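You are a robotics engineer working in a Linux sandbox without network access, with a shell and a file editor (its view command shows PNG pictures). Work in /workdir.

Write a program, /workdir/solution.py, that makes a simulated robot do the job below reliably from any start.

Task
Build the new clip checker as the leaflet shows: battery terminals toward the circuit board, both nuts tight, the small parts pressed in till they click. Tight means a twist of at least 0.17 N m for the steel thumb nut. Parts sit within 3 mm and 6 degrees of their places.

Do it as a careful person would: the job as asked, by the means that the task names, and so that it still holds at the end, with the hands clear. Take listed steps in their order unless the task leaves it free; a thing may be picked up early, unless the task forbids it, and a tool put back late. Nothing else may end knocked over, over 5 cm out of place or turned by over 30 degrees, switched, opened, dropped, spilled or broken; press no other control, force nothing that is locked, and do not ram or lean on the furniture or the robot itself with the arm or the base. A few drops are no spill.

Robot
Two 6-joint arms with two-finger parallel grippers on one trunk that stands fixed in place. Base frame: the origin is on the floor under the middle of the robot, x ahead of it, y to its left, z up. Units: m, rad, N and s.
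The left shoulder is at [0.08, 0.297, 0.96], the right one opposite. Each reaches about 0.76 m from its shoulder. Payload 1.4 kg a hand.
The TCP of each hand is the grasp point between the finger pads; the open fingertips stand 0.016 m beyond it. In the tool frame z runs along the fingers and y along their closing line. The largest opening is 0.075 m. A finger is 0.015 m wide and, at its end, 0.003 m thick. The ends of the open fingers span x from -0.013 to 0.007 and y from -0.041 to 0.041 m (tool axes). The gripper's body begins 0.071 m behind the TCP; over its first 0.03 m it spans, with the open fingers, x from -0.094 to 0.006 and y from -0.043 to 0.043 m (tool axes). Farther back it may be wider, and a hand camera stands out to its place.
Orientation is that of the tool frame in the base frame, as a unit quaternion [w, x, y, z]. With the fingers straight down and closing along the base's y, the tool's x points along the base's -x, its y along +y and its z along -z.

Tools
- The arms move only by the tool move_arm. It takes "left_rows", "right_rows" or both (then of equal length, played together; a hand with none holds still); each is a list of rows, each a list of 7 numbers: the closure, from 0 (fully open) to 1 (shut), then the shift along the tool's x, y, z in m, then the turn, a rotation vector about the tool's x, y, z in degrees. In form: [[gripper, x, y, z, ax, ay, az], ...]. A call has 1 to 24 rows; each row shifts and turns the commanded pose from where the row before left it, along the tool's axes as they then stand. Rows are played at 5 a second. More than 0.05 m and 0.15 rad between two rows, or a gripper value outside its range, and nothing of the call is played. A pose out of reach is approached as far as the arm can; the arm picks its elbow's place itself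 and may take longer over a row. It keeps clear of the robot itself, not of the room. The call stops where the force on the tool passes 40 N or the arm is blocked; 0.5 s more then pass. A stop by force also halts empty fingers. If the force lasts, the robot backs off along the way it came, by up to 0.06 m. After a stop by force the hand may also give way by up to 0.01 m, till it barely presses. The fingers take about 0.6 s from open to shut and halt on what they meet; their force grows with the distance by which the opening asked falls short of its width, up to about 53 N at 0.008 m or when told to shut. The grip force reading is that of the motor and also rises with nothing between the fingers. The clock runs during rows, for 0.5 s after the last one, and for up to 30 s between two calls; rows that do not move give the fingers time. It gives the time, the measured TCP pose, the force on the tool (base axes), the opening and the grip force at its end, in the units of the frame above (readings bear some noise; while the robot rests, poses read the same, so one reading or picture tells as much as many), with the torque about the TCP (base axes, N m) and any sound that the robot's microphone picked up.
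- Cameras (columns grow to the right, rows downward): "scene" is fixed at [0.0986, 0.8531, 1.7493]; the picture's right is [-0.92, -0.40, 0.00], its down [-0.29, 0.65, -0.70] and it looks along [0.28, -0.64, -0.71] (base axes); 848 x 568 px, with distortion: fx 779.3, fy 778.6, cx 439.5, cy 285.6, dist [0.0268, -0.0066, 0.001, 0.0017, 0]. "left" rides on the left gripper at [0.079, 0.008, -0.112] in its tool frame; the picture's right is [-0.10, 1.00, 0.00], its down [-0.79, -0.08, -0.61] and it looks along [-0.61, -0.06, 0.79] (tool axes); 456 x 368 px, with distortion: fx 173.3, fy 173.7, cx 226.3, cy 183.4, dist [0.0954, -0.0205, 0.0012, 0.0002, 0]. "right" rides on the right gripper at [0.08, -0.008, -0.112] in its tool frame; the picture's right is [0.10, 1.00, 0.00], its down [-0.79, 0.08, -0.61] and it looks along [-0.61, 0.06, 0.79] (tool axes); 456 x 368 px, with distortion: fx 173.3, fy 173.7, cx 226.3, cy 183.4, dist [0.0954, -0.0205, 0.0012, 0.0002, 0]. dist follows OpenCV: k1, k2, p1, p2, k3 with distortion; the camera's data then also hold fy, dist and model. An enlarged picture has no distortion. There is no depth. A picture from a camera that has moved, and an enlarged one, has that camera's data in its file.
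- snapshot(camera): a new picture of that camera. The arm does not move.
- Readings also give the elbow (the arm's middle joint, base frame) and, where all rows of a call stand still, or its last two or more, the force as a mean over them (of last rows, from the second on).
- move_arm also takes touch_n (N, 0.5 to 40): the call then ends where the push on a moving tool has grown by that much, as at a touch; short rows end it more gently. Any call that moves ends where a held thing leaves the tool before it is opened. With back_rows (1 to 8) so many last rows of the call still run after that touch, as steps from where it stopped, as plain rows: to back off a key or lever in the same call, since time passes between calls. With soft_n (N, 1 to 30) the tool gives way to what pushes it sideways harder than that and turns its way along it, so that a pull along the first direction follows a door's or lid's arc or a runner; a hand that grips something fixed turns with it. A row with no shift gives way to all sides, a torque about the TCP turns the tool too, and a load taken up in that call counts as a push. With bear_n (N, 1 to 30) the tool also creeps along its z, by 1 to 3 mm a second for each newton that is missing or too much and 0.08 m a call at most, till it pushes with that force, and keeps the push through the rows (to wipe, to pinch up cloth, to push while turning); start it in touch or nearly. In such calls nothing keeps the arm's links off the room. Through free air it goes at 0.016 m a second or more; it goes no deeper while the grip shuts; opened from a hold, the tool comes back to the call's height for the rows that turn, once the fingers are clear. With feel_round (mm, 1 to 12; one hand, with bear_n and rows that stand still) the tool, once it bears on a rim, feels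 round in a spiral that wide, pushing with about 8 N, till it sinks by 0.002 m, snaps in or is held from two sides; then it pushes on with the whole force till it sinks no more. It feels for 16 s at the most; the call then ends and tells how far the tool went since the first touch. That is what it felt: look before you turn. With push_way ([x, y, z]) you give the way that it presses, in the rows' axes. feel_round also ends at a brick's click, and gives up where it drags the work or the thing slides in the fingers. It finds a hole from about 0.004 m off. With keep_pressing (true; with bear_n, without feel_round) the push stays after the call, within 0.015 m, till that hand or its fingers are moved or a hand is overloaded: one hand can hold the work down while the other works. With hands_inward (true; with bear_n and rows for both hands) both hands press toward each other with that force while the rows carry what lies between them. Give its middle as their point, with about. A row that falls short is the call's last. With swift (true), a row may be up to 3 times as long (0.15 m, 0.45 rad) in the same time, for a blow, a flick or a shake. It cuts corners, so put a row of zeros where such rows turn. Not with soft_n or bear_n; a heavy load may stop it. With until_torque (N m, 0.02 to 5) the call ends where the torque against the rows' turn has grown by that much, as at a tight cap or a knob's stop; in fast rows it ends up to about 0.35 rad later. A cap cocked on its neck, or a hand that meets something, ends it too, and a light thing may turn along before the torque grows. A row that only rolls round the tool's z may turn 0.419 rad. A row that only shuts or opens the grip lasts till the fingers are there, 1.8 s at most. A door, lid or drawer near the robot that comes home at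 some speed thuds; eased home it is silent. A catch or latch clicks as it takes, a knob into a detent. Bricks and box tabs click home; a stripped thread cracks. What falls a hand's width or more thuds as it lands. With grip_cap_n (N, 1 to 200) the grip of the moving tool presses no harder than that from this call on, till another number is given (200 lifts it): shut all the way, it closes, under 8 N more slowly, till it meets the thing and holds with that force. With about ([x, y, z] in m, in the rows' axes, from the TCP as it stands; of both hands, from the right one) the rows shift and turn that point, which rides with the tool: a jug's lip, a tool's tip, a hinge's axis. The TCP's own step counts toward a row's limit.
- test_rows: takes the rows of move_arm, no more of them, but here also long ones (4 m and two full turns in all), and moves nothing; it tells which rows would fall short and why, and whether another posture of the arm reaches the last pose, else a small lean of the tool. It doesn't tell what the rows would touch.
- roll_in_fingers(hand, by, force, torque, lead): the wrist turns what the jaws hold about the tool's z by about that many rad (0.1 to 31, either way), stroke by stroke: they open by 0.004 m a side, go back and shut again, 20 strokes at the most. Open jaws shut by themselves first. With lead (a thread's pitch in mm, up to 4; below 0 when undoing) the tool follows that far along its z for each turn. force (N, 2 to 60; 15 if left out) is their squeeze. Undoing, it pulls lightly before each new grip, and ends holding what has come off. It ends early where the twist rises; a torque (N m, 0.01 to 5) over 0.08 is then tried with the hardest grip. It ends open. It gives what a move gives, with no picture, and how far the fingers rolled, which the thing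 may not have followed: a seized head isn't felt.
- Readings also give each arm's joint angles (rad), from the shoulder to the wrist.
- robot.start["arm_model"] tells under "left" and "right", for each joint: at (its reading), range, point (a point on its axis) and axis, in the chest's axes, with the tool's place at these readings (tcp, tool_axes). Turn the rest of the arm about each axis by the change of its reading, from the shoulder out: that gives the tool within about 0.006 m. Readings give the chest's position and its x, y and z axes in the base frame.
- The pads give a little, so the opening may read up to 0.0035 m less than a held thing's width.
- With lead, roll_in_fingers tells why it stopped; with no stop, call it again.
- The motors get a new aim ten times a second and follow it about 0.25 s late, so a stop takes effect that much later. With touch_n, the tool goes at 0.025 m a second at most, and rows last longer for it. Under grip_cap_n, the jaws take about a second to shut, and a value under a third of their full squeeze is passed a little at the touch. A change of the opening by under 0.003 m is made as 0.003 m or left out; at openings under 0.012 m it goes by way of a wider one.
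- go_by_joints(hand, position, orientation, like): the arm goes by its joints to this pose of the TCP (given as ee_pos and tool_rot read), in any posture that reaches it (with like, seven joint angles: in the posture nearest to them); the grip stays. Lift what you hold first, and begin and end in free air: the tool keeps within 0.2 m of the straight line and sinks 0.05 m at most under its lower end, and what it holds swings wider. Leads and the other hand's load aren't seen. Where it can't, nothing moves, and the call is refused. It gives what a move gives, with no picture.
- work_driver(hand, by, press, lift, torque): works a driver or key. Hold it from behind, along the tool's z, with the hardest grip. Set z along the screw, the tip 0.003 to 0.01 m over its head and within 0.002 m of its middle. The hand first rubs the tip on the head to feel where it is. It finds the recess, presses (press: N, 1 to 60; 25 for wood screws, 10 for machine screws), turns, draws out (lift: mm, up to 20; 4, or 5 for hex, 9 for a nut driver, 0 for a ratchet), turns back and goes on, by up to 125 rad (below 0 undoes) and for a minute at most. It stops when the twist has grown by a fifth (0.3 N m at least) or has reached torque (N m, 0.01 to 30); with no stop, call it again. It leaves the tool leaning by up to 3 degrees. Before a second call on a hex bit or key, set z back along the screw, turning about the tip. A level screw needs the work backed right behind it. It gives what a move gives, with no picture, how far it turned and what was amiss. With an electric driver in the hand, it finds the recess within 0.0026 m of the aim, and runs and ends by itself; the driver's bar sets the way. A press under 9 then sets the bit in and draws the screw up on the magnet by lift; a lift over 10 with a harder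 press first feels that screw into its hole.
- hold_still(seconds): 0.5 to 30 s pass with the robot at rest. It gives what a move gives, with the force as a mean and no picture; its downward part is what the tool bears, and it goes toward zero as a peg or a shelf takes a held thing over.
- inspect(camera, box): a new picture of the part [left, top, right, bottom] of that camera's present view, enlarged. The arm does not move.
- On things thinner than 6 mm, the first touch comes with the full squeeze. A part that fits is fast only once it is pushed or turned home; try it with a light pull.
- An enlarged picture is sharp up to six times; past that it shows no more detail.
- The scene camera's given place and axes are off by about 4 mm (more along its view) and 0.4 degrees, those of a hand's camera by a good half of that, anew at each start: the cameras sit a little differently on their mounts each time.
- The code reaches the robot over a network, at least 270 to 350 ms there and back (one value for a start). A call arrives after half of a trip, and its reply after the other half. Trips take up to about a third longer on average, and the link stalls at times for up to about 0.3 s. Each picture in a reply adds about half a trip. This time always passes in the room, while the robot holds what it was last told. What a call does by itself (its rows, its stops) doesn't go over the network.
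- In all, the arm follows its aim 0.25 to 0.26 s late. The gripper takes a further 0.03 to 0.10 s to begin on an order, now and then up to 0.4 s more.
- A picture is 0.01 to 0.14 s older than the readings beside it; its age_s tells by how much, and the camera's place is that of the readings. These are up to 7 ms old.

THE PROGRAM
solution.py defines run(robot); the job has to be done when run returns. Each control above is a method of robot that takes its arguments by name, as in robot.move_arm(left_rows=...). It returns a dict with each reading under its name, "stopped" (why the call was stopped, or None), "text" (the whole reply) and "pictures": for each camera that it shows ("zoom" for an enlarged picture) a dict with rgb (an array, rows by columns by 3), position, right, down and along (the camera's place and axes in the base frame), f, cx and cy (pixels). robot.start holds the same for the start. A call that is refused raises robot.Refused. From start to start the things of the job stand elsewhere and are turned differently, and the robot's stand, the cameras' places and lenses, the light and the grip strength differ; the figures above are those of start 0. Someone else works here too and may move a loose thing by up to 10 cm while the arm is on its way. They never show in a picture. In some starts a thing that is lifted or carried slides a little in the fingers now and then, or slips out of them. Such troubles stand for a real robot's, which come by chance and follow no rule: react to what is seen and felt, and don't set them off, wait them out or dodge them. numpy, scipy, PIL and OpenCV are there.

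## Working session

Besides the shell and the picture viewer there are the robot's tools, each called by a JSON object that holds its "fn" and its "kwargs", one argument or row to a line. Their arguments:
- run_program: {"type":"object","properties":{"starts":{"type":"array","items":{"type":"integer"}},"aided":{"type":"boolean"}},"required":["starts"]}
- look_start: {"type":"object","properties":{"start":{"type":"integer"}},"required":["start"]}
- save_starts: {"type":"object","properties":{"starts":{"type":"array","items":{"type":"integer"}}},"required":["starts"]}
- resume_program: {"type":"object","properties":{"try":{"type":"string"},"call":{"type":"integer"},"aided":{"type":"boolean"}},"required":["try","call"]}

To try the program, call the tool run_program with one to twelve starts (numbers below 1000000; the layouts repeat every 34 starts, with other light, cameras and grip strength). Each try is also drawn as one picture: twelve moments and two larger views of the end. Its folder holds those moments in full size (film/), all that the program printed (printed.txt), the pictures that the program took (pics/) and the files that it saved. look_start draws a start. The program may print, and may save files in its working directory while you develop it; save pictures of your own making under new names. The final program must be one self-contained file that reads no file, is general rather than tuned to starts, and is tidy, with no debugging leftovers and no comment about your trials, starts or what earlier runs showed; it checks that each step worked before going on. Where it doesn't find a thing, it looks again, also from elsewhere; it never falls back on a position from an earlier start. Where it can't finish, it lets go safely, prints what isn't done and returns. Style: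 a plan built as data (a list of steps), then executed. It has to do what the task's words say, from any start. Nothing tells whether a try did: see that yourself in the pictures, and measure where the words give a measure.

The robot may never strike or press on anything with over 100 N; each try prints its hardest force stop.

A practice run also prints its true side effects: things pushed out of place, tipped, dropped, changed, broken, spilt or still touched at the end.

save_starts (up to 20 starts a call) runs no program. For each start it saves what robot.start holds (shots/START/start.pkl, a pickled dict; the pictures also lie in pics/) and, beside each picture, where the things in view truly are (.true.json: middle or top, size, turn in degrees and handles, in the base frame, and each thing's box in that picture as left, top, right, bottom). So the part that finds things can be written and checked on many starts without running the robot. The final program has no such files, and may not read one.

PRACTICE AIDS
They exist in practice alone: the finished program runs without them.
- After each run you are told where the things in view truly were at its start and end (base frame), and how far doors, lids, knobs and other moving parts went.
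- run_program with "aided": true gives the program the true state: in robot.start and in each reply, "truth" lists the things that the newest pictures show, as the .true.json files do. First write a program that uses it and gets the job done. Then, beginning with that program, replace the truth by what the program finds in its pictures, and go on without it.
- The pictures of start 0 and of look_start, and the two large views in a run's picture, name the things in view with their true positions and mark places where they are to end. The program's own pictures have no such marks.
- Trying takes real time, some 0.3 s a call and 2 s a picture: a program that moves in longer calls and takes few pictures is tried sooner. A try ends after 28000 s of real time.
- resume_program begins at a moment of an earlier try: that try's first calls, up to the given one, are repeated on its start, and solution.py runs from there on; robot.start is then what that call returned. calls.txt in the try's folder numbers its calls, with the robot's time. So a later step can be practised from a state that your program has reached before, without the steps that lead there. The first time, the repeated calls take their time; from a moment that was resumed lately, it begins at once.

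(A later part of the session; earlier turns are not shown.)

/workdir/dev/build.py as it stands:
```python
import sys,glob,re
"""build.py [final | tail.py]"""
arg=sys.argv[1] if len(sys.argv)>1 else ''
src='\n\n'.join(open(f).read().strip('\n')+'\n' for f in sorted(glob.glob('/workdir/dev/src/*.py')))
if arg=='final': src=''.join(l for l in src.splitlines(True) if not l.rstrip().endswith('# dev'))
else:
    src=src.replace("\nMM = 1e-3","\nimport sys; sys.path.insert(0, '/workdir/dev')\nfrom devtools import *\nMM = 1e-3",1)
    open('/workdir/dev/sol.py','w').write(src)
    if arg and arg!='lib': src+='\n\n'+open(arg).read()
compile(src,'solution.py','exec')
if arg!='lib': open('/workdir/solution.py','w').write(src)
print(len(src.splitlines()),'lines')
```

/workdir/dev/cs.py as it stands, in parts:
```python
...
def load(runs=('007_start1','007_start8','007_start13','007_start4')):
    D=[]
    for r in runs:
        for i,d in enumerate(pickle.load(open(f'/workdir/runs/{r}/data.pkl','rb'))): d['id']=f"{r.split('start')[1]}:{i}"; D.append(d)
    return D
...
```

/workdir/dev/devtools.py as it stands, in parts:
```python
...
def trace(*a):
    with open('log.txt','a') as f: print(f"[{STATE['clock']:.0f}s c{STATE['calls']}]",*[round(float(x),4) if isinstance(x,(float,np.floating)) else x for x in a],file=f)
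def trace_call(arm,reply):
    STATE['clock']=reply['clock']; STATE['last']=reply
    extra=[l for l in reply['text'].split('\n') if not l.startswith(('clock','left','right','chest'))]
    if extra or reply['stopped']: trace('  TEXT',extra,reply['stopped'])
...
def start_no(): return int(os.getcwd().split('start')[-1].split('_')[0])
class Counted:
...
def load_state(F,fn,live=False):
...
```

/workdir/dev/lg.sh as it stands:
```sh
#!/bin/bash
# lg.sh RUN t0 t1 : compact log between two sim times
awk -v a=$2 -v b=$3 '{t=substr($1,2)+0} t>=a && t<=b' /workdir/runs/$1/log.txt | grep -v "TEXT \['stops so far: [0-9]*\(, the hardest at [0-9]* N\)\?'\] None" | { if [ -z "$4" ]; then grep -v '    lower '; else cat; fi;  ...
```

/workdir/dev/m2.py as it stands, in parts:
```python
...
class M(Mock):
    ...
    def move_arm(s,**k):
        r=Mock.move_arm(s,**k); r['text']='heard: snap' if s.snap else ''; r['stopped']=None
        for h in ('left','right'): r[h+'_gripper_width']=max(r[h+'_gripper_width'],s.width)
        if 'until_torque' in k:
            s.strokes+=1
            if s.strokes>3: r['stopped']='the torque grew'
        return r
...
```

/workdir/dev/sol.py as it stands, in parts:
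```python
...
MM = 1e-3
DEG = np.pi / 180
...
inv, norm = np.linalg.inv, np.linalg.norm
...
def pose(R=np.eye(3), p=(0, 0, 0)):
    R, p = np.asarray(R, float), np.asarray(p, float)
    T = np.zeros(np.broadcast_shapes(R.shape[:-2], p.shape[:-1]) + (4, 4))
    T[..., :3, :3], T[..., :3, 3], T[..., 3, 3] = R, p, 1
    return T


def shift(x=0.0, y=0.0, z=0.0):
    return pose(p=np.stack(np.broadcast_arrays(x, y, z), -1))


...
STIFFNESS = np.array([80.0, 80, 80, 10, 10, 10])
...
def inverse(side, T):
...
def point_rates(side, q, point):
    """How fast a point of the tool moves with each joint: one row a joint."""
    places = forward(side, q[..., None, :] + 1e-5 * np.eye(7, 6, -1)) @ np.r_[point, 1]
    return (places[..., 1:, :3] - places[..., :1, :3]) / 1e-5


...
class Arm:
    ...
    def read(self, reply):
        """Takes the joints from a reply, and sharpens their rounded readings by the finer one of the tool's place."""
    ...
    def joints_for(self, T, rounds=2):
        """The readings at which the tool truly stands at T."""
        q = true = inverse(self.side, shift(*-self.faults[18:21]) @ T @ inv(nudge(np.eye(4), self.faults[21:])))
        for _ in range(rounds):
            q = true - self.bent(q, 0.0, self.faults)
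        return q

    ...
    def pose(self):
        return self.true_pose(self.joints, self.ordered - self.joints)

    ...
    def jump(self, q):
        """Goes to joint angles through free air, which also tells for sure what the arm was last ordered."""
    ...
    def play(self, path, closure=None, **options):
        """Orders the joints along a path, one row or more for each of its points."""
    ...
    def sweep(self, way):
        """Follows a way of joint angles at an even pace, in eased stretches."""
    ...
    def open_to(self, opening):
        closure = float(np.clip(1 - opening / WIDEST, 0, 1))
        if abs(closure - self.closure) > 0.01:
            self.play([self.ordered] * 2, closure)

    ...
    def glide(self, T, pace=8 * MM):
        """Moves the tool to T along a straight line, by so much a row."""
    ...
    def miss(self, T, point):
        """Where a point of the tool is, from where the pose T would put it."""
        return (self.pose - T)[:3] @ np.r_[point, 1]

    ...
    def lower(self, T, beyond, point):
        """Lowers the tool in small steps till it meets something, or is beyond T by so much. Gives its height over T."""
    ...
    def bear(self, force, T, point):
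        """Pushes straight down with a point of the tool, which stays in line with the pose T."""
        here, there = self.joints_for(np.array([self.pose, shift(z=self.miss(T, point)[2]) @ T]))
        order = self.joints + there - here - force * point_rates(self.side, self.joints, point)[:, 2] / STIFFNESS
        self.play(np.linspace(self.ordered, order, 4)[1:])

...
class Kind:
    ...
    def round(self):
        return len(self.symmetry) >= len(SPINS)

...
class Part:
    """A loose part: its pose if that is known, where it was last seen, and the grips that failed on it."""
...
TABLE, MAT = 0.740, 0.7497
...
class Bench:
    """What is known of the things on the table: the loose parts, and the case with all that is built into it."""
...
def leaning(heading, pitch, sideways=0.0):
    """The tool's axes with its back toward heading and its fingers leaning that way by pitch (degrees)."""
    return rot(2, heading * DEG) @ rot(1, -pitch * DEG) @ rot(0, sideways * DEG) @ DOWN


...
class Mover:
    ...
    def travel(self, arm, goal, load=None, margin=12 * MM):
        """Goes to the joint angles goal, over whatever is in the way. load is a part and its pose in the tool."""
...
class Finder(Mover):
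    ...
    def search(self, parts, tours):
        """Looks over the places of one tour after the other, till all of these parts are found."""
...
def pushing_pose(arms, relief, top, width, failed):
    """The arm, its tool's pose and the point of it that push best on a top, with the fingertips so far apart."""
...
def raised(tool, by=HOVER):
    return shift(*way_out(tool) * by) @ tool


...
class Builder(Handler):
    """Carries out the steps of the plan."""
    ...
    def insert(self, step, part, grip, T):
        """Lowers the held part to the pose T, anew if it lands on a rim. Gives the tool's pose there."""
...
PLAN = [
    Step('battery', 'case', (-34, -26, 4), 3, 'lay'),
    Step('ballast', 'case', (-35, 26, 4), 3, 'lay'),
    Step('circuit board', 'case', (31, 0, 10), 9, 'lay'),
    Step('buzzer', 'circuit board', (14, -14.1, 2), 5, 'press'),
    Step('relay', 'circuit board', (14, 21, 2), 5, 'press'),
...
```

View /workdir/dev/v.png

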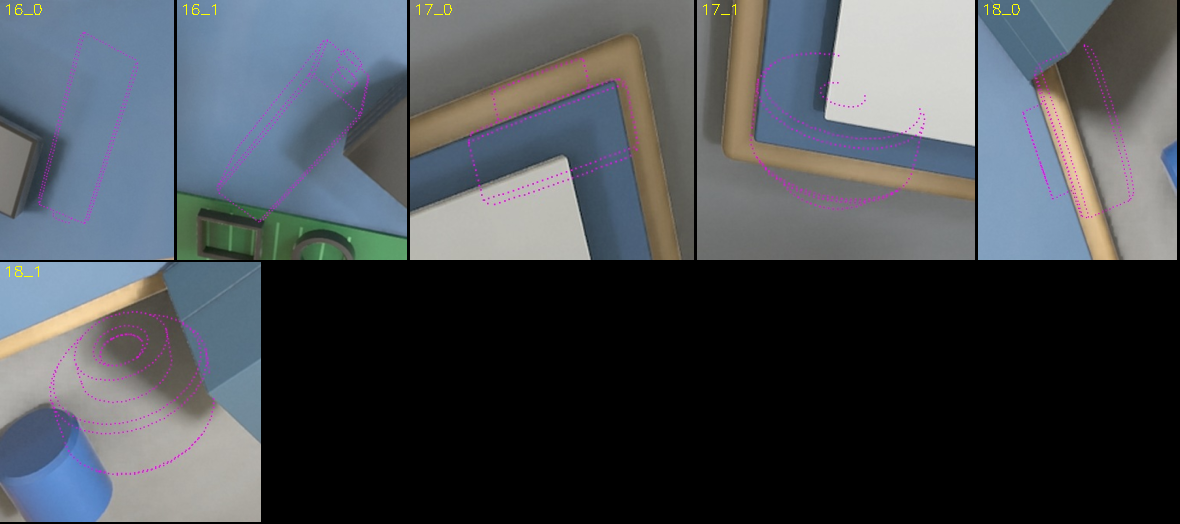

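```bash
cd /workdir; W=150 dev/lg.sh 028_start11 239 300 | grep -v "\] lead"; echo; W=170 dev/lg.sh 028_start17 1220 1560 | grep -v "\] lead\|missing" | head -40
```

```text
[283s] fit4 panel [46, 47] share 0.66 len 2410 at [492.7 251.7 748.3] tilt 0.4 lead panel ways [] rivals {}

[1230s] fit57 case [145] share 0.41 len 3287 at [496.5 32.8 747.8] tilt 0.5 moved [ 0.56 -0.66 -1.9 0.15 0.46 -0.09]
[1230s] fit58 measure circuit board [144, 145] share 0.37 len 990 at [496.8 2.4 759.5] tilt 0.2 off [ 0.1 0.52 -0.19 0.18 0.05 0.27]
[1230s] STEP 3 buzzer cpu 187.8483 real 2540.9227
[1230s] ROUTE buzzer left cost 1.647 [0.08 1.35 0.22 0. ] direct True lean 9.9994 o32 tip [-3.62 0. 0.12]
[1254s] fit59 sight buzzer [146] share 0.70 len 100 at [353.8 -84.8 759.9] tilt 1.2 moved [ 3.76 -2.18 2.24 -1.14 0.32 -0.76]
[1268s] at grip: miss [ 0.95 1.36 -3.16 0.13 -0.14 0.04] F [ 2.8 -5.5 -0.5]
[1272s] TROUBLE the fingers do not get round the buzzer
[1300s] fit60 buzzer [148, 149] share 0.73 len 95 at [356.2 -82.8 757.4] tilt 1.1 lead buzzer ways [0.74 0.14 0.13] rivals {}
[1300s] ROUTE buzzer left cost 1.647 [0.08 1.35 0.22 0. ] direct True lean 9.9989 o32 tip [-3.62 0. 0.12]
[1319s] fit61 sight buzzer [150] share 0.80 len 99 at [350.9 -84. 758.3] tilt 0.9 moved [-5.04 -1.85 0.55 -0.72 0.51 -0.53]
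[1332s] at grip: miss [-1.24 1.08 -4.42 0.16 0.31 0.3 ] F [-2.2 2.6 -0.7]
[1335s] TROUBLE the fingers do not get round the buzzer
[1355s] fit62 buzzer [152, 153] share 0.80 len 93 at [352.9 -84.8 757.7] tilt 0.9 lead buzzer ways [0.83 0.26 0.25] rivals {}
[1355s] ROUTE buzzer right cost 2.2299 [0.3 1.63 0.3 0. ] direct True lean 19.9986 o32 tip [4.1 0. 0.93]
[1374s] fit63 sight buzzer [154] share 0.64 len 103 at [353.6 -78.7 754.6] tilt 0.6 moved [ 1.35 5.88 -3.07 0.63 0.15 3.68]
[1389s] at grip: miss [-0.35 0.14 -2.27 0. 0.04 0.05] F [ 2.4 -0.1 -1.5]
[1391s] shut: opening 14.5 of 16.0 moved [-0.49 -0.46 -1.9 -0.11 0.23 -0.02] grip force 50.0
[1395s] fit64 held buzzer [155] share 0.59 len 85 at [355. -78. 786.2] tilt 0.9 moved [-2.28 0.18 -1.09 -0.03 0.07 0.1 ] o145
[1395s] give True [482.62 -11.39 771.56] tilt 3.0 lean 17.0723 o32 q [ 0.59 0.97 1.14 0.67 1.5 -0.17]
[1406s] fit65 held buzzer [156] share 0.48 len 82 at [485.4 -12. 806.8] tilt 5.7 moved [ 0.14 -0.06 -0.21 0.36 2.66 -0.19] o145
[1406s] fit66 case [157] share 0.24 len 2735 at [495.1 34.2 746. ] tilt 0.5 moved [-0.83 0.78 -3.71 -0.46 0.15 0.05]
[1441s] TROUBLE the case does not show where it was
[1461s] fit67 buzzer [159, 160] share 0.66 len 96 at [356.1 -77.8 755.8] tilt 0.8 lead buzzer ways [0.82 0.18 0.15] rivals {}
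[1461s] ROUTE buzzer right cost 2.23 [0.3 1.63 0.3 0. ] direct True lean 20.0003 o32 tip [4.1 0. 0.93]
[1470s] fit68 sight buzzer [161] share 0.62 len 104 at [355. -80.1 755.2] tilt 0.5 moved [-0.9 -1.62 -2.5 -0.45 -0.24 2.26]
[1484s] at grip: miss [-0.31 -0.34 -2.12 -0.02 0.02 0.02] F [ 4.3 2.9 -2.9]
[1486s] shut: opening 14.5 of 16.0 moved [-0.88 -0.52 -2.57 -0.04 0.22 -0.01] grip force 49.8
[1489s] fit69 held buzzer [162] share 0.66 len 86 at [355.4 -81.1 787.5] tilt 0.5 moved [-0.36 0.17 -1.57 0.22 0.15 0.38] o145
[1489s] give True [482.33 -11.69 771.2 ] tilt 0.0 lean 20.1493 o32 q [ 0.59 0.92 1.25 0.56 1.48 -0.18]
[1501s] fit70 held buzzer [163] share 0.48 len 87 at [484. -13.1 808.8] tilt 2.4 moved [ 0.21 -0. -0.38 0.58 2.67 -0.27] o145
[1501s] fit71 case [164] share 0.38 len 2714 at [496.1 31.9 747.8] tilt 0.2 moved [ 0.08 -1.59 -1.89 -0.13 -0.1 0.21]
[1509s] fit72 held buzzer [165] share 0.37 len 88 at [481.7 -16.2 775.4] tilt 0.7 moved [ 0.62 -0.05 -1.14 -0.52 -0.38 0.37] o145
[1509s] fit73 case [166] share 0.40 len 2057 at [495.9 32.3 746.2] tilt 0.1 moved [-0.12 -1.15 -3.5 -0.11 0.08 0.05]
[1532s] lowered 1.9045 miss [0.15 1.12 1.9 ]
[1536s] press 8 [ 1.2 -1. 0.56] [-0.08 0.22 -0.15] F [6.5 4.4 7.7] lag [ 0. 0.04 0.04 0.05 0.01 -0. ]
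[1537s] press 12 [ 0.35 -1.02 -1.06] [-0.04 0.36 -0.1 ] F [ 3.3 4.6 11.3] lag [ 0. 0.07 0.05 0.07 0.01 -0. ]
[1539s] press 16 [-0.85 -0.96 -2.81] [-0.15 0.49 -0.02] F [ 1.7 1.2 16.8] lag [ 0. 0.09 0.07 0.09 0.02 -0. ]
[1541s] press 20 [-4.31 1. -4.26] [-0.37 0.87 0.32] F [-2.5 -1.3 19.8] lag [-0. 0.12 0.08 0.11 0.02 -0. ]
[1542s] press 24 [-5.55 -1.54 -7.09] [-0.66 1.33 0.15] F [ 3.6 1.3 25.3] lag [-0. 0.14 0.1 0.12 0.02 -0. ]
[1544s] press 28 [ -7.15 -3.12 -12.74] [-0.95 1.81 0.16] F [-0.1 1.2 27.1] lag [-0. 0.16 0.11 0.13 0.03 -0. ]
```

```bash
cd /workdir; python3 - <<'E'
import re,numpy as np
for s in (1,4,10,13,17):
    out=[]
    for l in open(f'runs/028_start{s}/log.txt'):
        m=re.search(r'\[(\d+)s.*fit\d+ held (.*) pics.*share (\S+).*moved \[(.*?)\]',l)
        if m:
            v=np.array(m.group(4).split(),float)
            if abs(v[:3]).max()>1.8 or abs(v[3:]).max()>3.5 or float(m.group(3))<0.42: out.append(f'{m.group(1)} {m.group(2)} {m.group(3)} {v.round(1)}')
    print(s,*out,sep='\n   ')
E
```

```text
1
   545 battery 0.61 [-2.2  1.4 -1.5 -1.4 -0.8 -0.2]
   732 ballast 0.53 [-0.7  0.  -2.3 -0.1 -0.7 -0.2]
   836 circuit board 0.56 [-3.  -0.1 -2.2  0.3  0.3  0. ]
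   905 circuit board 0.55 [ 0.1  0.1 -2.5  0.  -0.4 -0.2]
   2517 rocker 0.38 [ 0.   0.4 -0.   0.6  0.3 -1.2]
   2522 rocker 0.39 [ 0.1  0.  -0.1  0.4 -0.6 -0.1]
   2734 red lens 0.62 [ 1.2  0.1  2.   0.   1.  -0. ]
   2949 green lens 0.61 [ 0.1 -0.2 -2.  -0.  -0.5  0.4]
   3023 green lens 0.49 [ 0.6 -0.4 -0.6  0.2  3.6 -0.5]
   3167 orange lens 0.39 [-2.5  0.1  2.2  0.5 -4.9 -0. ]
   3177 orange lens 0.32 [-0.4  0.5  1.3 -1.9 -1.8 -0.9]
   3183 orange lens 0.33 [-0.8  0.   0.7 -0.4 -2.2  0.6]
4
   524 battery 0.80 [-2.5  1.3 -2.6 -0.2  0.  -0.1]
   815 circuit board 0.55 [-2.4 -0.  -1.7 -0.1 -0.4 -0.1]
   909 buzzer 0.68 [-0.9 -0.1 -1.9  0.  -0.   0.1]
   984 relay 0.85 [-0.9 -0.1  2.6  0.4  0.7 -0.2]
   995 relay 0.72 [ 1.8  0.3 -2.8 -0.1 -1.1 -0.6]
   1093 panel 0.61 [ 0.2 -0.1 -2.1  0.   0.2  0.1]
   2599 rocker 0.62 [-0.6 -0.  -2.2 -0.8  0.1 -0.2]
   2679 nest 0.70 [-0.4 -0.2 -2.1  1.3  1.3 -0.4]
   2884 red lens 0.56 [-3.5  0.2  3.2  1.3 -3.2  1.5]
   2896 red lens 0.62 [-1.9 -0.3  3.  -1.2 -2.7 -1.3]
   2956 red lens 0.49 [ 2.4  0.4 -3.4  1.1 -5.   0.7]
   3103 green lens 0.59 [-0.8  0.4 -0.6 -0.1  3.9 -0.2]
   3177 green lens 0.46 [-2.   0.3  1.5  0.1 -0.7  0.4]
   3189 green lens 0.48 [ 1.6  0.1 -2.5  0.1  2.7 -0.1]
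   3233 green lens 0.61 [ 0.5  0.2 -3.   0.3 -1.8  0. ]
   3287 green lens 0.59 [ 0.4  0.1 -5.4  0.6 -1.6 -0.1]
   3526 green lens 0.52 [ 2.2  0.2 -4.7  1.1 -5.7  0.9]
   3583 green lens 0.51 [ 1.   0.2 -2.4  1.2 -3.8  0.3]
   3636 green lens 0.56 [ 1.6  0.3 -1.4  2.8 -3.6  0.4]
   3820 green lens 0.55 [ 0.7  0.3  0.1  2.3 -3.8 -0. ]
10
   601 ballast 0.36 [ 0.8 -0.  -1.1 -0.2  0.5 -0.3]
   688 circuit board 0.59 [-2.2  0.1  1.4  0.5 -0.7 -0.3]
   1710 nut 0.67 [ 3.   0.3  2.2 -0.6  0.1 -1.2]
13
17
   800 battery 0.55 [-3.  -0.5 -2.5  0.8 -3.5  1.1]
   1054 ballast 0.66 [ 2.2 -0.  -0.3 -0.   1.   0. ]
   1164 circuit board 0.50 [-2.2  0.  -2.4 -0.1 -0.4 -0.1]
   1395 buzzer 0.59 [-2.3  0.2 -1.1 -0.   0.1  0.1]
   1509 buzzer 0.37 [ 0.6 -0.  -1.1 -0.5 -0.4  0.4]
   1818 relay 0.71 [-2.4  0.2 -0.3 -0.9  0.3 -0.6]
   1829 relay 0.71 [-1.2 -0.2  2.1  0.2  0.2 -0.2]
```

```bash
cd /workdir; python3 - <<'E'
import sys; sys.path.insert(0,'/workdir/dev')
import cv2,numpy as np
a=[cv2.imread(f'runs/028_start17/fits/{n}_0.jpg') for n in (66,93)]
h=max(i.shape[0] for i in a); cv2.imwrite('dev/v.png',np.hstack([np.pad(i,((0,h-i.shape[0]),(0,4),(0,0))) for i in a]))
E
grep -h "fit[0-9]* case pics" runs/028_start*/log.txt | awk '{for(i=1;i<=NF;i++) if($i=="share") print int($(i+1)*20)/20}' | sort | uniq -c | tr '\n' ';'
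```

```text
      3 0;      3 0.2;      1 0.3;      7 0.35;     29 0.4;     35 0.45;     41 0.5;     50 0.55;     22 0.6;     11 0.65;      4 0.7;      2 0.75;      2 0.8;      1 0.85;
```

View /workdir/dev/v.png

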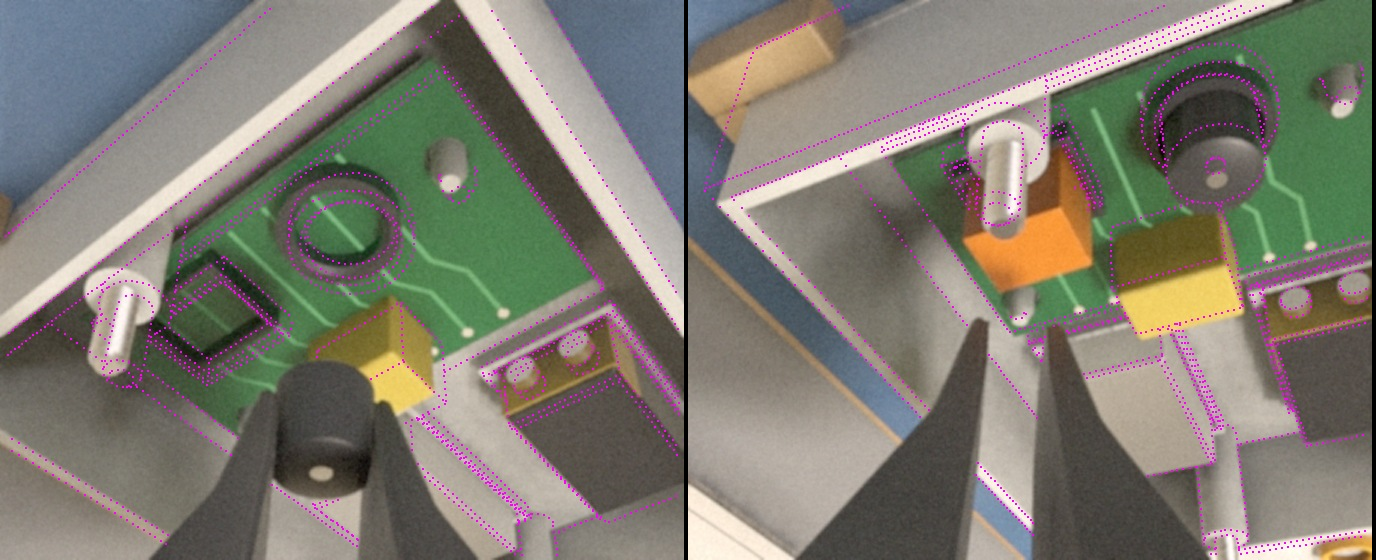

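```bash
cd /workdir/dev; cat > x_lim.py <<'E'
def run(robot):
    import traceback
    robot=Counted(robot)
    F=Builder(robot,Bench([Part(s.part) for s in PLAN])); load_state(F,f'/workdir/cache/{start_no()}.pkl'); F.active=F.arms[0]
    arm=F.arms[0]
    def at(elbow,z):
        lo,hi=0.3,0.7
        for _ in range(30):
            r=(lo+hi)/2; T=pose(leaning(-15,0),(0.06+r*np.cos(-15*DEG),0.3+r*np.sin(-15*DEG),z))
            if inverse(1,T)[2]>elbow: lo=r
            else: hi=r
        return inverse(1,T)
    def attempt(tag,f):
        try: f(); s=''
        except Trouble as t: s=str(t)[20:110]
        trace(tag,'q3',arm.joints[2],'F',arm.force,'lag',(arm.ordered-arm.joints)*1e3,s)
        return not s
    try:
        F.travel(arm,at(1.0,0.87))
        for e in (0.8,0.65,0.55,0.48,0.42,0.36,0.3):
            ok=attempt(f'out {e}',lambda:arm.sweep(np.array([arm.ordered,at(e,0.87)])))
            ok=attempt(f' up {e}',lambda:arm.sweep(np.array([arm.ordered,at(e,0.90)]))) and ok
            ok=attempt(f' dn {e}',lambda:arm.sweep(np.array([arm.ordered,at(e,0.87)]))) and ok
            ok=attempt(f' in {e}',lambda:arm.sweep(np.array([arm.ordered,at(e+0.15,0.87)]))) and ok
        attempt('out 0.27',lambda:arm.sweep(np.array([arm.ordered,at(0.27,0.87)])))
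        attempt('glide up',lambda:arm.glide(shift(z=0.03)@arm.pose))
        attempt('glide up',lambda:arm.glide(shift(z=0.03)@arm.pose))
        for k in range(3):
            if attempt('escape sweep',lambda:arm.sweep(np.array([arm.ordered,at(0.8,0.90)]))): break
        attempt('jump',lambda:arm.jump(at(0.9,0.9)))
        relief=F.bench.relief()
        room=cv2.distanceTransform((abs(relief.exact-MAT)<0.1*MM).astype(np.uint8),cv2.DIST_L2,3)
        cells=np.argwhere(room>22); xy=relief.CORNER+cells*MM; r=norm(xy-(0.06,0.3),axis=1)
        p=xy[np.argmin(abs(r-0.47)+0.3*(xy[:,1]<0)*abs(xy[:,1]))]
        a,tool,point=pushing_pose([arm],relief,np.r_[p,MAT+2*MM],6*MM,[])
        trace('press at',p,'q',arm.joints_for(tool))
        for mode in ('4','2','slow','bear_n'):
            F.travel(arm,arm.joints_for(raised(tool,25*MM))); arm.open_to(8*MM)
            arm.glide(raised(tool,6*MM),5*MM); arm.lower(tool,8*MM,point)
            if mode=='bear_n':
                for n in (30,30,30):
                    r=robot.move_arm(left_rows=[[arm.closure,0,0,0,0,0,0]]*24,bear_n=n); arm.read(r); trace_call(arm,r); trace('bear_n',n,arm.miss(tool,point)*1e3,arm.force)
                arm.in_step=False; arm.ordered=arm.joints
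                r=robot.move_arm(left_rows=[[arm.closure,0,0,-0.01,0,0,0]]*3); arm.read(r); trace_call(arm,r); trace('after',arm.miss(tool,point)*1e3,arm.force)
                break
            for force in range(8,41,4 if mode!='2' else 2):
                if mode=='slow':
                    def go():
                        order=arm.joints-force*point_rates(1,arm.joints,point)[:,2]/STIFFNESS
                        arm.play(np.linspace(arm.ordered,order,13)[1:])
                else: go=lambda:arm.bear(force,tool,point)
                if not attempt(f'press {mode} {force} {arm.miss(tool,point)*1e3}',go): break
            attempt('relieve',lambda:arm.bear(0,arm.pose,point)); attempt('up',lambda:arm.glide(raised(arm.pose)))
    except Exception: trace(traceback.format_exc())
E
python3 build.py x_lim.py
```

```text
1901 lines
```

{"fn": "run_program", "kwargs": {
  "starts": [17,4]
}}

```text
start 17: the program ran to its end; ended at 274 s after 121 calls; force stops 3, the hardest at 40 N; side effects: none; picture: runs/029_start17/film.png
truly, at the start (base frame, m): ballast block middle [0.306, -0.05, 0.757], turned 71.0 degrees; block battery middle [0.484, -0.163, 0.758], turned 179.0 degrees; circuit board middle [0.547, -0.108, 0.759], turned -90.0 degrees; checker panel middle [0.519, 0.228, 0.757], turned 174.0 degrees; plug-in relay middle [0.286, 0.003, 0.747], turned -168.0 degrees; buzzer middle [0.365, -0.083, 0.758], turned 63.0 degrees; test nest middle [0.318, 0.291, 0.758], turned -66.0 degrees; rocker unit middle [0.456, -0.097, 0.759], turned 163.0 degrees; test key top middle [0.364, 0.309, 0.749], turned -170.0 degrees; orange lamp lens middle [0.53, -0.182, 0.757], turned 32.0 degrees; green lamp lens middle [0.414, 0.22, 0.757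], turned -80.0 degrees; red lamp lens middle [0.344, -0.161, 0.757], turned 45.0 degrees; steel thumb nut middle [0.417, 0.023, 0.757], turned 150.0 degrees; steel thumb nut middle [0.421, -0.03, 0.757], turned 171.0 degrees; folded blue t-shirt middle [0.447, -0.349, 0.77], turned -89.0 degrees; orange t-shirt middle [0.461, 0.401, 0.77], its own corners (two of the hem, then the upper outer ends) [[0.407, 0.383, 0.741], [0.419, 0.446, 0.741], [0.448, 0.497, 0.741], [0.507, 0.379, 0.745]], the middle of its top edge [0.45, 0.454, 0.771], 21% lying open
truly, at the end (base frame, m): ballast block middle [0.305, -0.05, 0.756], turned 71.0 degrees; block battery middle [0.484, -0.163, 0.758], turned 179.0 degrees; circuit board middle [0.547, -0.108, 0.759], turned -90.0 degrees; checker panel middle [0.519, 0.228, 0.757], turned 174.0 degrees; plug-in relay middle [0.286, 0.003, 0.747], turned -168.0 degrees; buzzer middle [0.365, -0.083, 0.758], turned 63.0 degrees; test nest middle [0.318, 0.292, 0.758], turned -67.0 degrees; rocker unit middle [0.456, -0.097, 0.759], turned 163.0 degrees; test key top middle [0.364, 0.309, 0.749], turned -170.0 degrees; orange lamp lens middle [0.53, -0.182, 0.757], turned 32.0 degrees; green lamp lens middle [0.414, 0.22, 0.757], turned -80.0 degrees; red lamp lens middle [0.344, -0.161, 0.757], turned 45.0 degrees; steel thumb nut middle [0.417, 0.023, 0.757], turned 150.0 degrees; steel thumb nut middle [0.421, -0.03, 0.757], turned 171.0 degrees; checker case middle [0.507, 0.03, 0.777], turned -90.0 degrees; assembly board middle [0.462, 0.03, 0.751], turned -90.0 degrees
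truly, parts that move: sample box right lid wing turns from 90 (shut) to 0 (open) degrees: 0 at the start, 0 to 0 on the way, 0 at the end; sample box lid flap turns from 90 (shut) to 0 (open) degrees: 0 at the start, 0 to 0 on the way, 0 at the end

start 4: the program ran to its end; ended at 268 s after 128 calls; force stops 0; side effects: kit board is still touched; picture: runs/029_start4/film.png
truly, at the start (base frame, m): ballast block middle [0.536, -0.11, 0.748], turned 94.0 degrees; block battery middle [0.363, -0.13, 0.758], turned -98.0 degrees; circuit board middle [0.447, -0.058, 0.759], turned -90.0 degrees; checker panel middle [0.442, 0.24, 0.757], turned -174.0 degrees; plug-in relay middle [0.193, 0.181, 0.749], turned 176.0 degrees; buzzer middle [0.221, -0.142, 0.758], turned -76.0 degrees; test nest middle [0.237, 0.344, 0.757], turned 105.0 degrees; rocker unit middle [0.54, 0.082, 0.751], turned 16.0 degrees; test key top middle [0.301, -0.136, 0.758], turned -93.0 degrees; orange lamp lens middle [0.225, 0.115, 0.757], turned 144.0 degrees; green lamp lens middle [0.197, 0.24, 0.749], turned 19.0 degrees; red lamp lens middle [0.577, 0.058, 0.747], turned -140.0 degrees; steel thumb nut middle [0.285, 0.15, 0.757], turned 65.0 degrees; steel thumb nut middle [0.265, -0.042, 0.757], turned -42.0 degrees; assembly board middle [0.362, 0.08, 0.751], turned -90.0 degrees; checker case middle [0.407, 0.08, 0.777], turned -90.0 degrees
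truly, at the end (base frame, m): ballast block middle [0.536, -0.11, 0.748], turned 94.0 degrees; block battery middle [0.363, -0.13, 0.758], turned -98.0 degrees; circuit board middle [0.447, -0.058, 0.759], turned -90.0 degrees; checker panel middle [0.442, 0.24, 0.757], turned -174.0 degrees; plug-in relay middle [0.193, 0.181, 0.749], turned 176.0 degrees; test nest middle [0.237, 0.345, 0.757], turned 105.0 degrees; rocker unit middle [0.54, 0.082, 0.751], turned 16.0 degrees; test key top middle [0.301, -0.136, 0.758], turned -93.0 degrees; orange lamp lens middle [0.226, 0.115, 0.757], turned 144.0 degrees; green lamp lens middle [0.197, 0.24, 0.749], turned 19.0 degrees; red lamp lens middle [0.577, 0.058, 0.747], turned -140.0 degrees; steel thumb nut middle [0.285, 0.15, 0.757], turned 65.0 degrees; steel thumb nut middle [0.265, -0.042, 0.757], turned -42.0 degrees; checker case middle [0.408, 0.08, 0.777], turned -90.0 degrees; assembly board middle [0.362, 0.08, 0.751], turned -90.0 degrees; leaflet middle [0.711, 0.007, 0.873], turned -86.0 degrees
truly, parts that move: sample box lid flap turns from 90 (shut) to 0 (open) degrees: 0 at the start, 0 to 0 on the way, 0 at the end
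```

```bash
cd /workdir; grep -v "lower \|TEXT" runs/029_start17/log.txt | cut -d']' -f2- | tr -s ' ' | sed 's/(the readings.*//' | cut -c1-165; echo; grep -v "lower \|TEXT" runs/029_start4/log.txt | cut -d']' -f2- | tr -s ' ' | grep -v "press [24] \(8\|1[0-9]\|2[0-6]\) \|press slow \(8\|1\|20\)" | awk 'NR>12' | cut -c1-150
```

```text
 out 0.8 q3 0.8135 F [-6.3 1.7 -0.8] lag [ 3.45 11.84 -13.51 11.87 -0.07 -0.03] 
 up 0.8 q3 0.7993 F [ 0.4 0.1 -1.8] lag [ 2.15 -11.64 0.73 5.84 1.67 -1.97] 
 dn 0.8 q3 0.792 F [-2.9 0.8 -0.5] lag [ 1.87 3.9 7.99 -9.27 1.77 -1.99] 
 in 0.8 q3 0.9498 F [ 3.2 -1.2 0.3] lag [ 1.77 -8.29 0.19 -3.35 1.81 -2. ] 
 out 0.65 q3 0.6792 F [-4.8 1.9 -0.9] lag [ 2.08 17.17 -29.24 47.97 1.7 -1.97] 
 up 0.65 q3 0.6561 F [-3.2 1.5 -3.6] lag [ 2.24 -5.94 -6.11 108.42 1.64 -1.96] 
 dn 0.65 q3 0.6562 F [-4.7 1.6 -1.1] lag [ 1.68 10.42 -6.24 52.77 1.84 -2.01] 
 in 0.65 q3 0.8056 F [ 3.9 -0.8 0.6] lag [ 1.78 -7.71 -5.6 -1.01 1.8 -2. ] 
 out 0.55 q3 0.5756 F [-10.8 2.7 -3.7] lag [ 2.28 10.72 -25.62 136.52 1.63 0.04] 
 up 0.55 q3 0.5597 F [-2.1 0.4 -3.2] lag [ 0.6 -2.74 -9.71 187.8 1.53 -1.93] 
 dn 0.55 q3 0.5587 F [-6.4 1.5 -2.7] lag [ 1.54 6.59 -8.71 139.49 1.88 -2.02] 
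 in 0.55 q3 0.7027 F [ 3.7 -1.5 0.5] lag [ 1.96 -7.94 -2.71 15.05 1.74 -1.98] 
 out 0.48 q3 0.5126 F [-11.8 2.9 -4.9] lag [ 1.52 15.42 -32.61 206.86 1.89 -2.02] 
 up 0.48 q3 0.5167 F [-8.6 2.8 -5.3] lag [ 1.39 12.78 -36.74 231.91 -2.07 -2.04] 
 dn 0.48 q3 0.5173 F [-11.8 3.5 -6.2] lag [ -0.25 19.51 -37.32 203.48 -2.19 -0. ] 
 in 0.48 q3 0.6348 F [ 2.9 -1.3 -1.1] lag [ 1.27 -5.07 -4.84 65.85 -2.02 -0.05] 
 out 0.42 q3 0.4831 F [-22.3 6.1 -8.5] lag [ 1.38 23.96 -63.07 278.46 -2.07 -0.04] 
 up 0.42 q3 0.5058 F [11.5 -2.9 -0.5] lag [0. 0. 0. 0. 0. 0.] pped: stopped in row 3 (left hand): the force on the tool passed its limit at 40 N (the re
 dn 0.42 q3 0.4827 F [-15.1 3.4 -2.9] lag [0. 0. 0. 0. 0. 0.] pped: stopped in row 7 (left hand): the force on the tool passed its limit at 40 N (the re
 in 0.42 q3 0.581 F [-14.3 4.1 -4. ] lag [ -2.02 13.77 -10.98 119.79 1.73 2.02] 
 out 0.36 q3 0.4975 F [-3.4 1.4 -5.2] lag [ -0.44 72.71 -137.53 252.62 -0.13 1.98] 
 up 0.36 q3 0.4629 F [ 0.5 0. -4.3] lag [ 0.06 24.13 -102.92 266.85 -0.29 2.02] 
 dn 0.36 q3 0.5463 F [-11.3 3.4 -4.3] lag [ -0.48 79.98 -186.31 235.76 -0.11 2.98] 
 in 0.36 q3 0.6068 F [ 1.8 0.4 -2.2] lag [ -0.59 24.18 -96.83 134.76 -0.07 2.96] 
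 out 0.3 q3 0.503 F [-7.3 1.9 -4.2] lag [ 0.09 87.12 -202.96 255.98 -0.3 2.03] 
 up 0.3 q3 0.4959 F [-8.3 2.1 -6. ] lag [ 0.3 77.59 -195.92 256.16 1.64 3.04] 
 dn 0.3 q3 0.5223 F [-16.3 4.5 -3.5] lag [ 0.27 97.64 -222.31 247.8 1.64 2.04] 
 in 0.3 q3 0.5499 F [-4.8 1.6 -2.9] lag [ -0.15 44.57 -99.92 190.24 1.78 2. ] 
 out 0.27 q3 0.4924 F [ 3.9 -0.7 -2.3] lag [ 0.16 89.22 -222.45 254.73 1.68 2.03] 
 glide up q3 0.4612 F [ 4.7 -1.5 -1.8] lag [ 0.07 72.43 -210.27 198.42 -0.02 0.01] 
 glide up q3 0.4942 F [-24.9 5.3 -7.8] lag [ 1.62 93.14 -243.21 185.39 2.12 2.97] 
 escape sweep q3 0.8053 F [ 8.2 -2.2 2.4] lag [-1.6 -0.37 -5.3 1.14 1.57 3.06] 
 jump q3 0.8885 F [ 1.1 -1.2 -1.1] lag [ -1.65 -16.67 11.54 -10.38 -0.42 3.06] 
 press at [0.5 0.14] q [0.33 1.07 1.02 0.89 1.58 0.33]
 press 4 8 [ 1.08 -0.58 -4.3 ] q3 1.0295 F [ 9.3 -3.8 6.2] lag [-0.79 45.27 21.62 5.39 10.18 -1.42] 
 press 4 12 [ 0.35 0.11 -5.73] q3 1.0328 F [ 3.6 -1.5 11.7] lag [-1.26 69.56 31.62 2.04 15.43 -4.06] 
 press 4 16 [ 0.05 -0.7 -7.19] q3 1.0282 F [ 5.2 -2.1 13.1] lag [-0.39 90.55 49.61 -6.84 20.61 -4.95] 
 press 4 20 [ 0.45 0.08 -8.32] q3 1.0303 F [ 0.7 -0.1 19. ] lag [ -2.09 113.91 60.2 -7.33 26.01 -5.63] 
 press 4 24 [-0.16 -1.25 -9.68] q3 1.0492 F [ 3.4 -1.2 23.3] lag [ -2.73 143.2 54.37 1.41 31.4 -6.45] 
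 press 4 28 [ -2.42 -0.46 -12.39] q3 1.0513 F [ 0.7 -0.4 27.6] lag [ -2.17 168.58 66.1 -7.49 37.25 -7.31] 
 press 4 32 [ -2.17 -0.23 -13.78] q3 1.0417 F [ 3.1 -1.9 30.2] lag [ -2.61 177.5 88.43 -18.47 42.48 -8.02] 
 press 4 36 [ -4.21 0.23 -19. ] q3 1.0417 F [-4.5 1.7 0.8] lag [0. 0. 0. 0. 0. 0.] pped: stopped in row 1 (left hand): the arm was blocked (hand on something outside
 relieve q3 1.0419 F [-5.73 1.95 3.82] lag [ 0.13 -0.68 -0.13 0.24 -0.07 -0. ] 
 up q3 0.9928 F [ 2.6 -0.8 -2. ] lag [ 0.02 -39.58 -6.61 20.53 -0.14 1.66] 
 press 2 8 [ 0.66 0.46 -4.32] q3 1.033 F [ 5.3 -1.8 8.1] lag [-1.26 46.55 18.03 4.8 10.07 -1.27] 
 press 2 10 [-0.95 -0.77 -5.88] q3 1.0206 F [-5.8 2.2 10.5] lag [ -0.51 51.54 37.96 -13.76 12.33 -1.52] 
 press 2 12 [-0.36 0.34 -7.1 ] q3 1.0316 F [-2.2 1.3 10.6] lag [-0.76 70.01 33.9 -6.95 13.25 -1.84] 
 press 2 14 [-0.31 0.24 -7.57] q3 1.0371 F [-6.2 3.3 13.7] lag [-4.46 83.58 34.88 -2.87 15.35 -4.19] 
 press 2 16 [-1.33 -1.67 -8.37] q3 1.0383 F [-2.4 0.6 15.9] lag [-1.81 96.18 40.37 -3.86 18.25 -2.71] 
 press 2 18 [-0.66 0.1 -8.83] q3 1.0384 F [ 3.8 -1.6 16.9] lag [ -1.37 108.08 46.58 -4.63 20.74 -5.07] 
 press 2 20 [-0.48 0.07 -9.13] q3 1.042 F [ 5.4 -3. 19. ] lag [ 0.79 121.06 49.21 -2. 23.23 -3.46] 
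 press 2 22 [-0.01 1.74 -9.66] q3 1.0298 F [-0.7 0.8 20.5] lag [ -0.63 124.96 67.78 -15.03 26.16 -3.96] 
 press 2 24 [ -1.16 0.13 -10.67] q3 1.04 F [ 2.8 -2. 22.8] lag [ -0.73 140.55 64. -15.77 28.79 -4.07] 
 press 2 26 [ -1.98 0.86 -11.93] q3 1.0398 F [-1.5 0.6 24.1] lag [ -1.05 153.2 70.92 -18.63 31.39 -4.41] 
 press 2 28 [ -1.68 0.52 -12.3 ] q3 1.0444 F [ 2.1 -0.9 27.8] lag [ -1.4 164.78 72.65 -18.02 34.1 -4.85] 
 press 2 30 [ -2.9 0.76 -13.7 ] q3 1.0383 F [ 2.8 -0.7 29.5] lag [ -0.29 172.67 85.38 -29.62 36.69 -5.03] 
 press 2 32 [ -2.78 1.69 -14.8 ] q3 1.0508 F [-2.1 1.8 30.5] lag [ -2.25 182.05 79.3 -25.76 39.2 -5.17] 
 press 2 34 [ -5.49 0.86 -19.53] q3 1.0369 F [-10.6 4.2 8.4] lag [ -2.02 221.63 101.58 -67.21 47.08 -5.27] 
 press 2 36 [-2.55 -0.54 -6.58] q3 1.0422 F [-2.5 1.5 4.7] lag [ -3. 217.87 92.97 -23.26 51.73 -7.06] 
 press 2 38 [-2.96 -0.75 -5.73] q3 1.0424 F [ 4. -1.4 7.8] lag [ -3.24 227.84 97.85 -19.25 51.63 -9.31] 
 press 2 40 [-2.5 -0.65 -5.94] q3 1.0349 F [ 5. -1.9 8.2] lag [ -1.66 235.03 111.67 -25.77 55.45 -7.57] 
 relieve q3 0.9929 F [-3. 1.1 -1.6] lag [ 3.18 185.7 41.99 -4.41 34.97 -8.96] 
 up q3 0.8151 F [-1.6 0.6 -1.1] lag [ 15.69 187.49 48.41 0.01 42.4 -12.42] 
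 press slow 8 [ 12.31 -4.79 106.61] q3 0.7274 F [-7.7 3.3 -3.2] lag [ 9.78 172.87 69.52 -18.67 37.95 -0.74] 
 press slow 12 [ 21.78 -7.85 176.39] q3 0.7087 F [13.7 -4.4 5.7] lag [ 14.3 174.98 62.7 -10.4 39.12 1.05] 
 press slow 16 [ 9.82 0.31 226.83] q3 0.7196 F [ 4. -2.2 2.5] lag [ 22.59 188.79 48.59 -2.39 45.99 2.31] 
 press slow 20 [-17.58 17.37 261.79] q3 0.7592 F [-1. -0.8 -2.7] lag [ 31.28 191.61 31.62 35.74 54.4 15.98] 
 press slow 24 [-44.64 38.07 282.34] q3 0.8396 F [ 8.3 -3.6 4.9] lag [ 36.78 203.89 0.84 91. 59.9 18.01] 
 press slow 28 [-63.71 58.37 292.61] q3 0.9305 F [ 0.4 -0.2 -0.8] lag [ 43.61 200.53 1.81 83.53 71.01 27.77] 
 press slow 32 [-81.65 79.21 293.59] q3 1.0327 F [-6.5 -0.8 -5.8] lag [ 48.99 194.7 0.95 73.33 82. 39.86] 
 press slow 36 [-101.04 100.24 285.99] q3 1.1237 F [ 2.6 -0.9 0.2] lag [ 52.69 183.62 19.7 44.7 91.65 45.48] 
 press slow 40 [-116.8 120.04 274.91] q3 1.2233 F [ 0.8 -0.9 1.2] lag [ 56.27 179.23 17.7 12.96 102.43 46.02] 
 relieve q3 1.2079 F [ 2.4 -0.9 2.1] lag [ 91.68 172.85 15.4 2.54 129.17 59.96] 
 up q3 0.9629 F [4.8 2. 5.1] lag [163.86 181.37 -41.4 44.92 202.94 81.08] 
 bear_n 30 [ 25.88 -10.7 30.18] [-3.77 1.54 1.16]
 bear_n 30 [ 34.48 -13.86 2.32] [-9.25 3.68 11.46]
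 bear_n 30 [ 35.7 -14.11 8.34] [-11.82 5. 22.45]
 after [ 32.37 -12.65 29.53] [ 5.8 -2.1 -1.6]

 out 0.48 q3 0.5269 F [ 1.6 -0.8 0.4] lag [ 3.78 25.07 -46.88 28.72 3.8 2. ] 
 up 0.48 q3 0.5197 F [ 3.1 -0.5 0.3] lag [ 1.94 9.01 -39.72 25.73 3.75 2.01] 
 dn 0.48 q3 0.4828 F [-1.6 0.6 0.5] lag [ 1.85 4.27 -2.82 1.65 -0.22 0. ] 
 in 0.48 q3 0.6229 F [ 4.8 -1.3 0.7] lag [ 1.42 -13.55 7.13 -2.59 -0.07 -0.04] 
 out 0.42 q3 0.44 F [-4. 0.7 -1.2] lag [ 1.73 13.55 -20.01 15.07 -0.18 -0.01] 
 up 0.42 q3 0.487 F [ 6.1 -1.4 0.9] lag [ 0.98 24.66 -66.97 38.04 0.09 -0.08] 
 dn 0.42 q3 0.4064 F [-2.5 0. -0.2] lag [ 1.21 -1.86 13.56 -5.48 0. -0.06] 
 in 0.42 q3 0.5544 F [ 3.6 -1.4 0. ] lag [ 1.56 -15.47 15.57 -8.99 -0.12 -0.02] 
 out 0.36 q3 0.3798 F [-0.4 0.4 0.3] lag [ 1.19 13.87 -19.78 11.86 0.01 1.94] 
 up 0.36 q3 0.415 F [ 3.1 -1.2 0.2] lag [ 0.02 16.63 -55.05 28.07 -0.28 0.02] 
 dn 0.36 q3 0.3906 F [-3.2 1. -0.1] lag [ 1.52 20.31 -30.65 17.59 -0.11 -0.03] 
 in 0.36 q3 0.504 F [ 3.3 -1.4 -0.6] lag [ -0.23 -13.2 6.02 -5.17 -0.19 -0. ] 
 out 0.3 q3 0.3283 F [-1.9 0.2 -0.4] lag [ 0.27 16.1 -28.3 15.37 -0.37 -1.96] 
 up 0.3 q3 0.3123 F [-0.4 0.4 0.4] lag [ 0.85 2.5 -12.26 6.64 0.12 -0.09] 
 dn 0.3 q3 0.3351 F [0.6 0.6 1.2] lag [ 2.01 20.73 -35.12 21.03 1.72 2.02] 
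 in 0.3 q3 0.443 F [ 6.4 -2. 0.4] lag [ 3.67 -12.26 7.02 -1.18 -0.16 -0.01] 
 out 0.27 q3 0.2907 F [-0.4 0.5 0.3] lag [ 1.08 11.24 -20.67 10.17 0.04 -0.07] 
 glide up q3 0.2929 F [ 1.5 0. -0.3] lag [ 0.11 15.04 -52.91 29.47 -0.04 0.01] 
 glide up q3 0.2496 F [ 0.6 0.2 -1. ] lag [ 0.84 -6.54 -9.61 3.4 1.72 -1.93] 
 escape sweep q3 0.7939 F [-9.7 2.3 -1.8] lag [ 3.84 -11.75 6.1 -0.59 -0.22 0. ] 
 jump q3 0.8926 F [ 8.3 -1.5 1.4] lag [ 0.04 -9.74 7.36 -4.54 -0.3 -1.98] 
 press at [0.5 0.12] q [ 0.41 0.98 1.21 0.79 1.47 -0.44]
 press 4 28 [-2.19 2.88 -7.31] q3 1.2285 F [ 1.7 -0.6 27.7] lag [ -0.31 157.56 70.25 -21.06 -9.13 -4.42] 
 press 4 32 [-3.69 1.24 -8.7 ] q3 1.2274 F [ 1.5 -1.7 30.8] lag [ -0.79 170.82 83.36 -28.4 -10.32 -5.05] 
 press 4 36 [ -5.57 2.34 -13.48] q3 1.2183 F [-1.6 0.6 1.7] lag [0. 0. 0. 0. 0. 0.] pped: stopped in row 3 (left hand): the arm was blocked (hand on s
 relieve q3 1.2181 F [-1.38 0.46 3.52] lag [-0.08 -0.3 0.11 0.27 0.03 0.02] 
 up q3 1.185 F [-0.2 0. -1.6] lag [ -0.65 -32.49 -14.09 15.18 -0.1 0.07] 
 press 2 28 [-5.11 1.95 -8. ] q3 1.2164 F [-0.1 0.3 28.6] lag [ 0.8 151.79 81.97 -49.11 -9.57 -4.94] 
 press 2 30 [-4.95 3.36 -8.6 ] q3 1.2227 F [-5. 0.9 29.6] lag [ 1.23 157.24 81.24 -50.91 -12.24 -5.52] 
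 press 2 32 [ -6.95 4.62 -12.96] q3 1.2239 F [-0.2 -0.4 32.2] lag [ -0.38 174.42 87.47 -68.07 -14.58 -6.23] 
 press 2 34 [ -7.43 3.57 -13.68] q3 1.2196 F [-0.4 -0.1 2. ] lag [0. 0. 0. 0. 0. 0.] pped: stopped in row 3 (left hand): the arm was blocked (hand on 
 relieve q3 1.2197 F [-0.56 0.23 2.74] lag [ 0.08 -0.35 -0.09 9.09 -0.03 0.02] 
 up q3 1.1854 F [-0.3 -0.1 -1.3] lag [ 0.77 -31.66 -13.01 25.98 2.08 -0.06] 
 press slow 24 [-1.6 0.75 -5.85] q3 1.215 F [-0.5 -0.7 22.9] lag [ -1.65 134.68 64.14 -11.99 -6.84 -3.66] 
 press slow 28 [-2.41 0.36 -6.6 ] q3 1.2267 F [-0.4 -0.6 26.8] lag [ 0.25 157.97 67.54 -11.82 -6.9 -2. ] 
 press slow 32 [-4.23 1.9 -8.63] q3 1.2273 F [-1.4 0.6 29.1] lag [ -2. 167.46 89.12 -23.17 -10.13 -6.85] 
 press slow 36 [ -6.87 1.76 -13.43] q3 1.2166 F [ 0.2 -0.1 1.2] lag [0. 0. 0. 0. 0. 0.] pped: stopped in row 7 (left hand): the arm was blocked (hand 
 relieve q3 1.2159 F [-0.1 0.35 3.38] lag [ 0.4 -1.08 0.67 0.2 1.85 0.05] 
 up q3 1.1827 F [-0.6 0.5 -1.3] lag [ -1.23 -27.83 -13.87 13. -0.23 0.2 ] 
 bear_n 30 [-1.16 -2.4 -7.13] [-11.6 5.39 22.43]
 bear_n 30 [-0.96 -2.52 -7.38] [-9.81 4.55 30.75]
 bear_n 30 [-0.91 -2.59 -7.52] [-9.73 4.73 31.13]
 after [ 0.63 -0.15 -5.37] [-1.7 -0.3 22.9]
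```

```bash
cd /workdir; grep -n -A1 -B1 "press 2 34" runs/029_start17/log.txt | cut -c1-330;  grep "TEXT" runs/029_start17/log.txt | cut -d']' -f2- | sed 's/[0-9.]\+/N/g' | sort | uniq -c | cut -c1-300; cd dev; python3 - <<'E'
import sys,pickle; sys.path.insert(0,'/workdir/dev')
from sol import *
def at(elbow,z):
    lo,hi=0.3,0.7
    for _ in range(30):
        r=(lo+hi)/2; T=pose(leaning(-15,0),(0.06+r*np.cos(-15*DEG),0.3+r*np.sin(-15*DEG),z))
        if inverse(1,T)[2]>elbow: lo=r
        else: hi=r
    return inverse(1,T)
np.set_printoptions(precision=3)
for e,z,l in ((.65,.87,48),(.65,.9,108),(.55,.87,136),(.55,.9,188),(.48,.87,207),(.42,.87,278)): print(e,z,at(e,z),round(at(e,z)[3]-l/1e3,3))
for s in (4,17):
    m=pickle.load(open(f'/workdir/shots/{s}/start.pkl','rb'))['arm_model']
    print(s,[[j['range'] for j in m[h]['joints']] if 'joints' in m[h] else m[h].keys() for h in ('left',)])
E
```

```text
141-[176s c88]   TEXT ['stops so far: 3, the hardest at 40 N'] None
142:[176s c88] press 2 34 [ -5.49   0.86 -19.53] q3 1.0369 F [-10.6   4.2   8.4] lag [ -2.02 221.63 101.58 -67.21  47.08  -5.27] 
143-[177s c89]   TEXT ['stops so far: 3, the hardest at 40 N'] None
      1    TEXT ['stops so far: N, the hardest at N N', 'stopped in row N (left hand): the arm was blocked (hand on something outside); the commanded pose is now the measured one'] stopped in row N (left hand): the arm was blocked (hand on something outside); the commanded pose is now the measured o
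      3    TEXT ['stops so far: N, the hardest at N N', 'stopped in row N (left hand): the force on the tool passed its limit at N N (the readings are from after the stop); the commanded pose is now the measured one'] stopped in row N (left hand): the force on the tool passed its limit at N N (the r
     95    TEXT ['stops so far: N, the hardest at N N'] None
0.65 0.87 [ 0.262  1.069  0.65   1.423  1.571 -0.   ] 1.375
0.65 0.9 [ 0.262  1.006  0.65   1.486  1.571 -0.   ] 1.378
0.55 0.87 [ 0.262  1.12   0.55   1.471  1.571 -0.   ] 1.335
0.55 0.9 [ 0.262  1.058  0.55   1.533  1.571 -0.   ] 1.345
0.48 0.87 [ 0.262  1.156  0.48   1.506  1.571 -0.   ] 1.299
0.42 0.87 [ 0.262  1.186  0.42   1.535  1.571 -0.   ] 1.257
4 [dict_keys(['at', 'range', 'point', 'axis', 'slides', 'tcp', 'tool_axes'])]
17 [dict_keys(['at', 'range', 'point', 'axis', 'slides', 'tcp', 'tool_axes'])]
```

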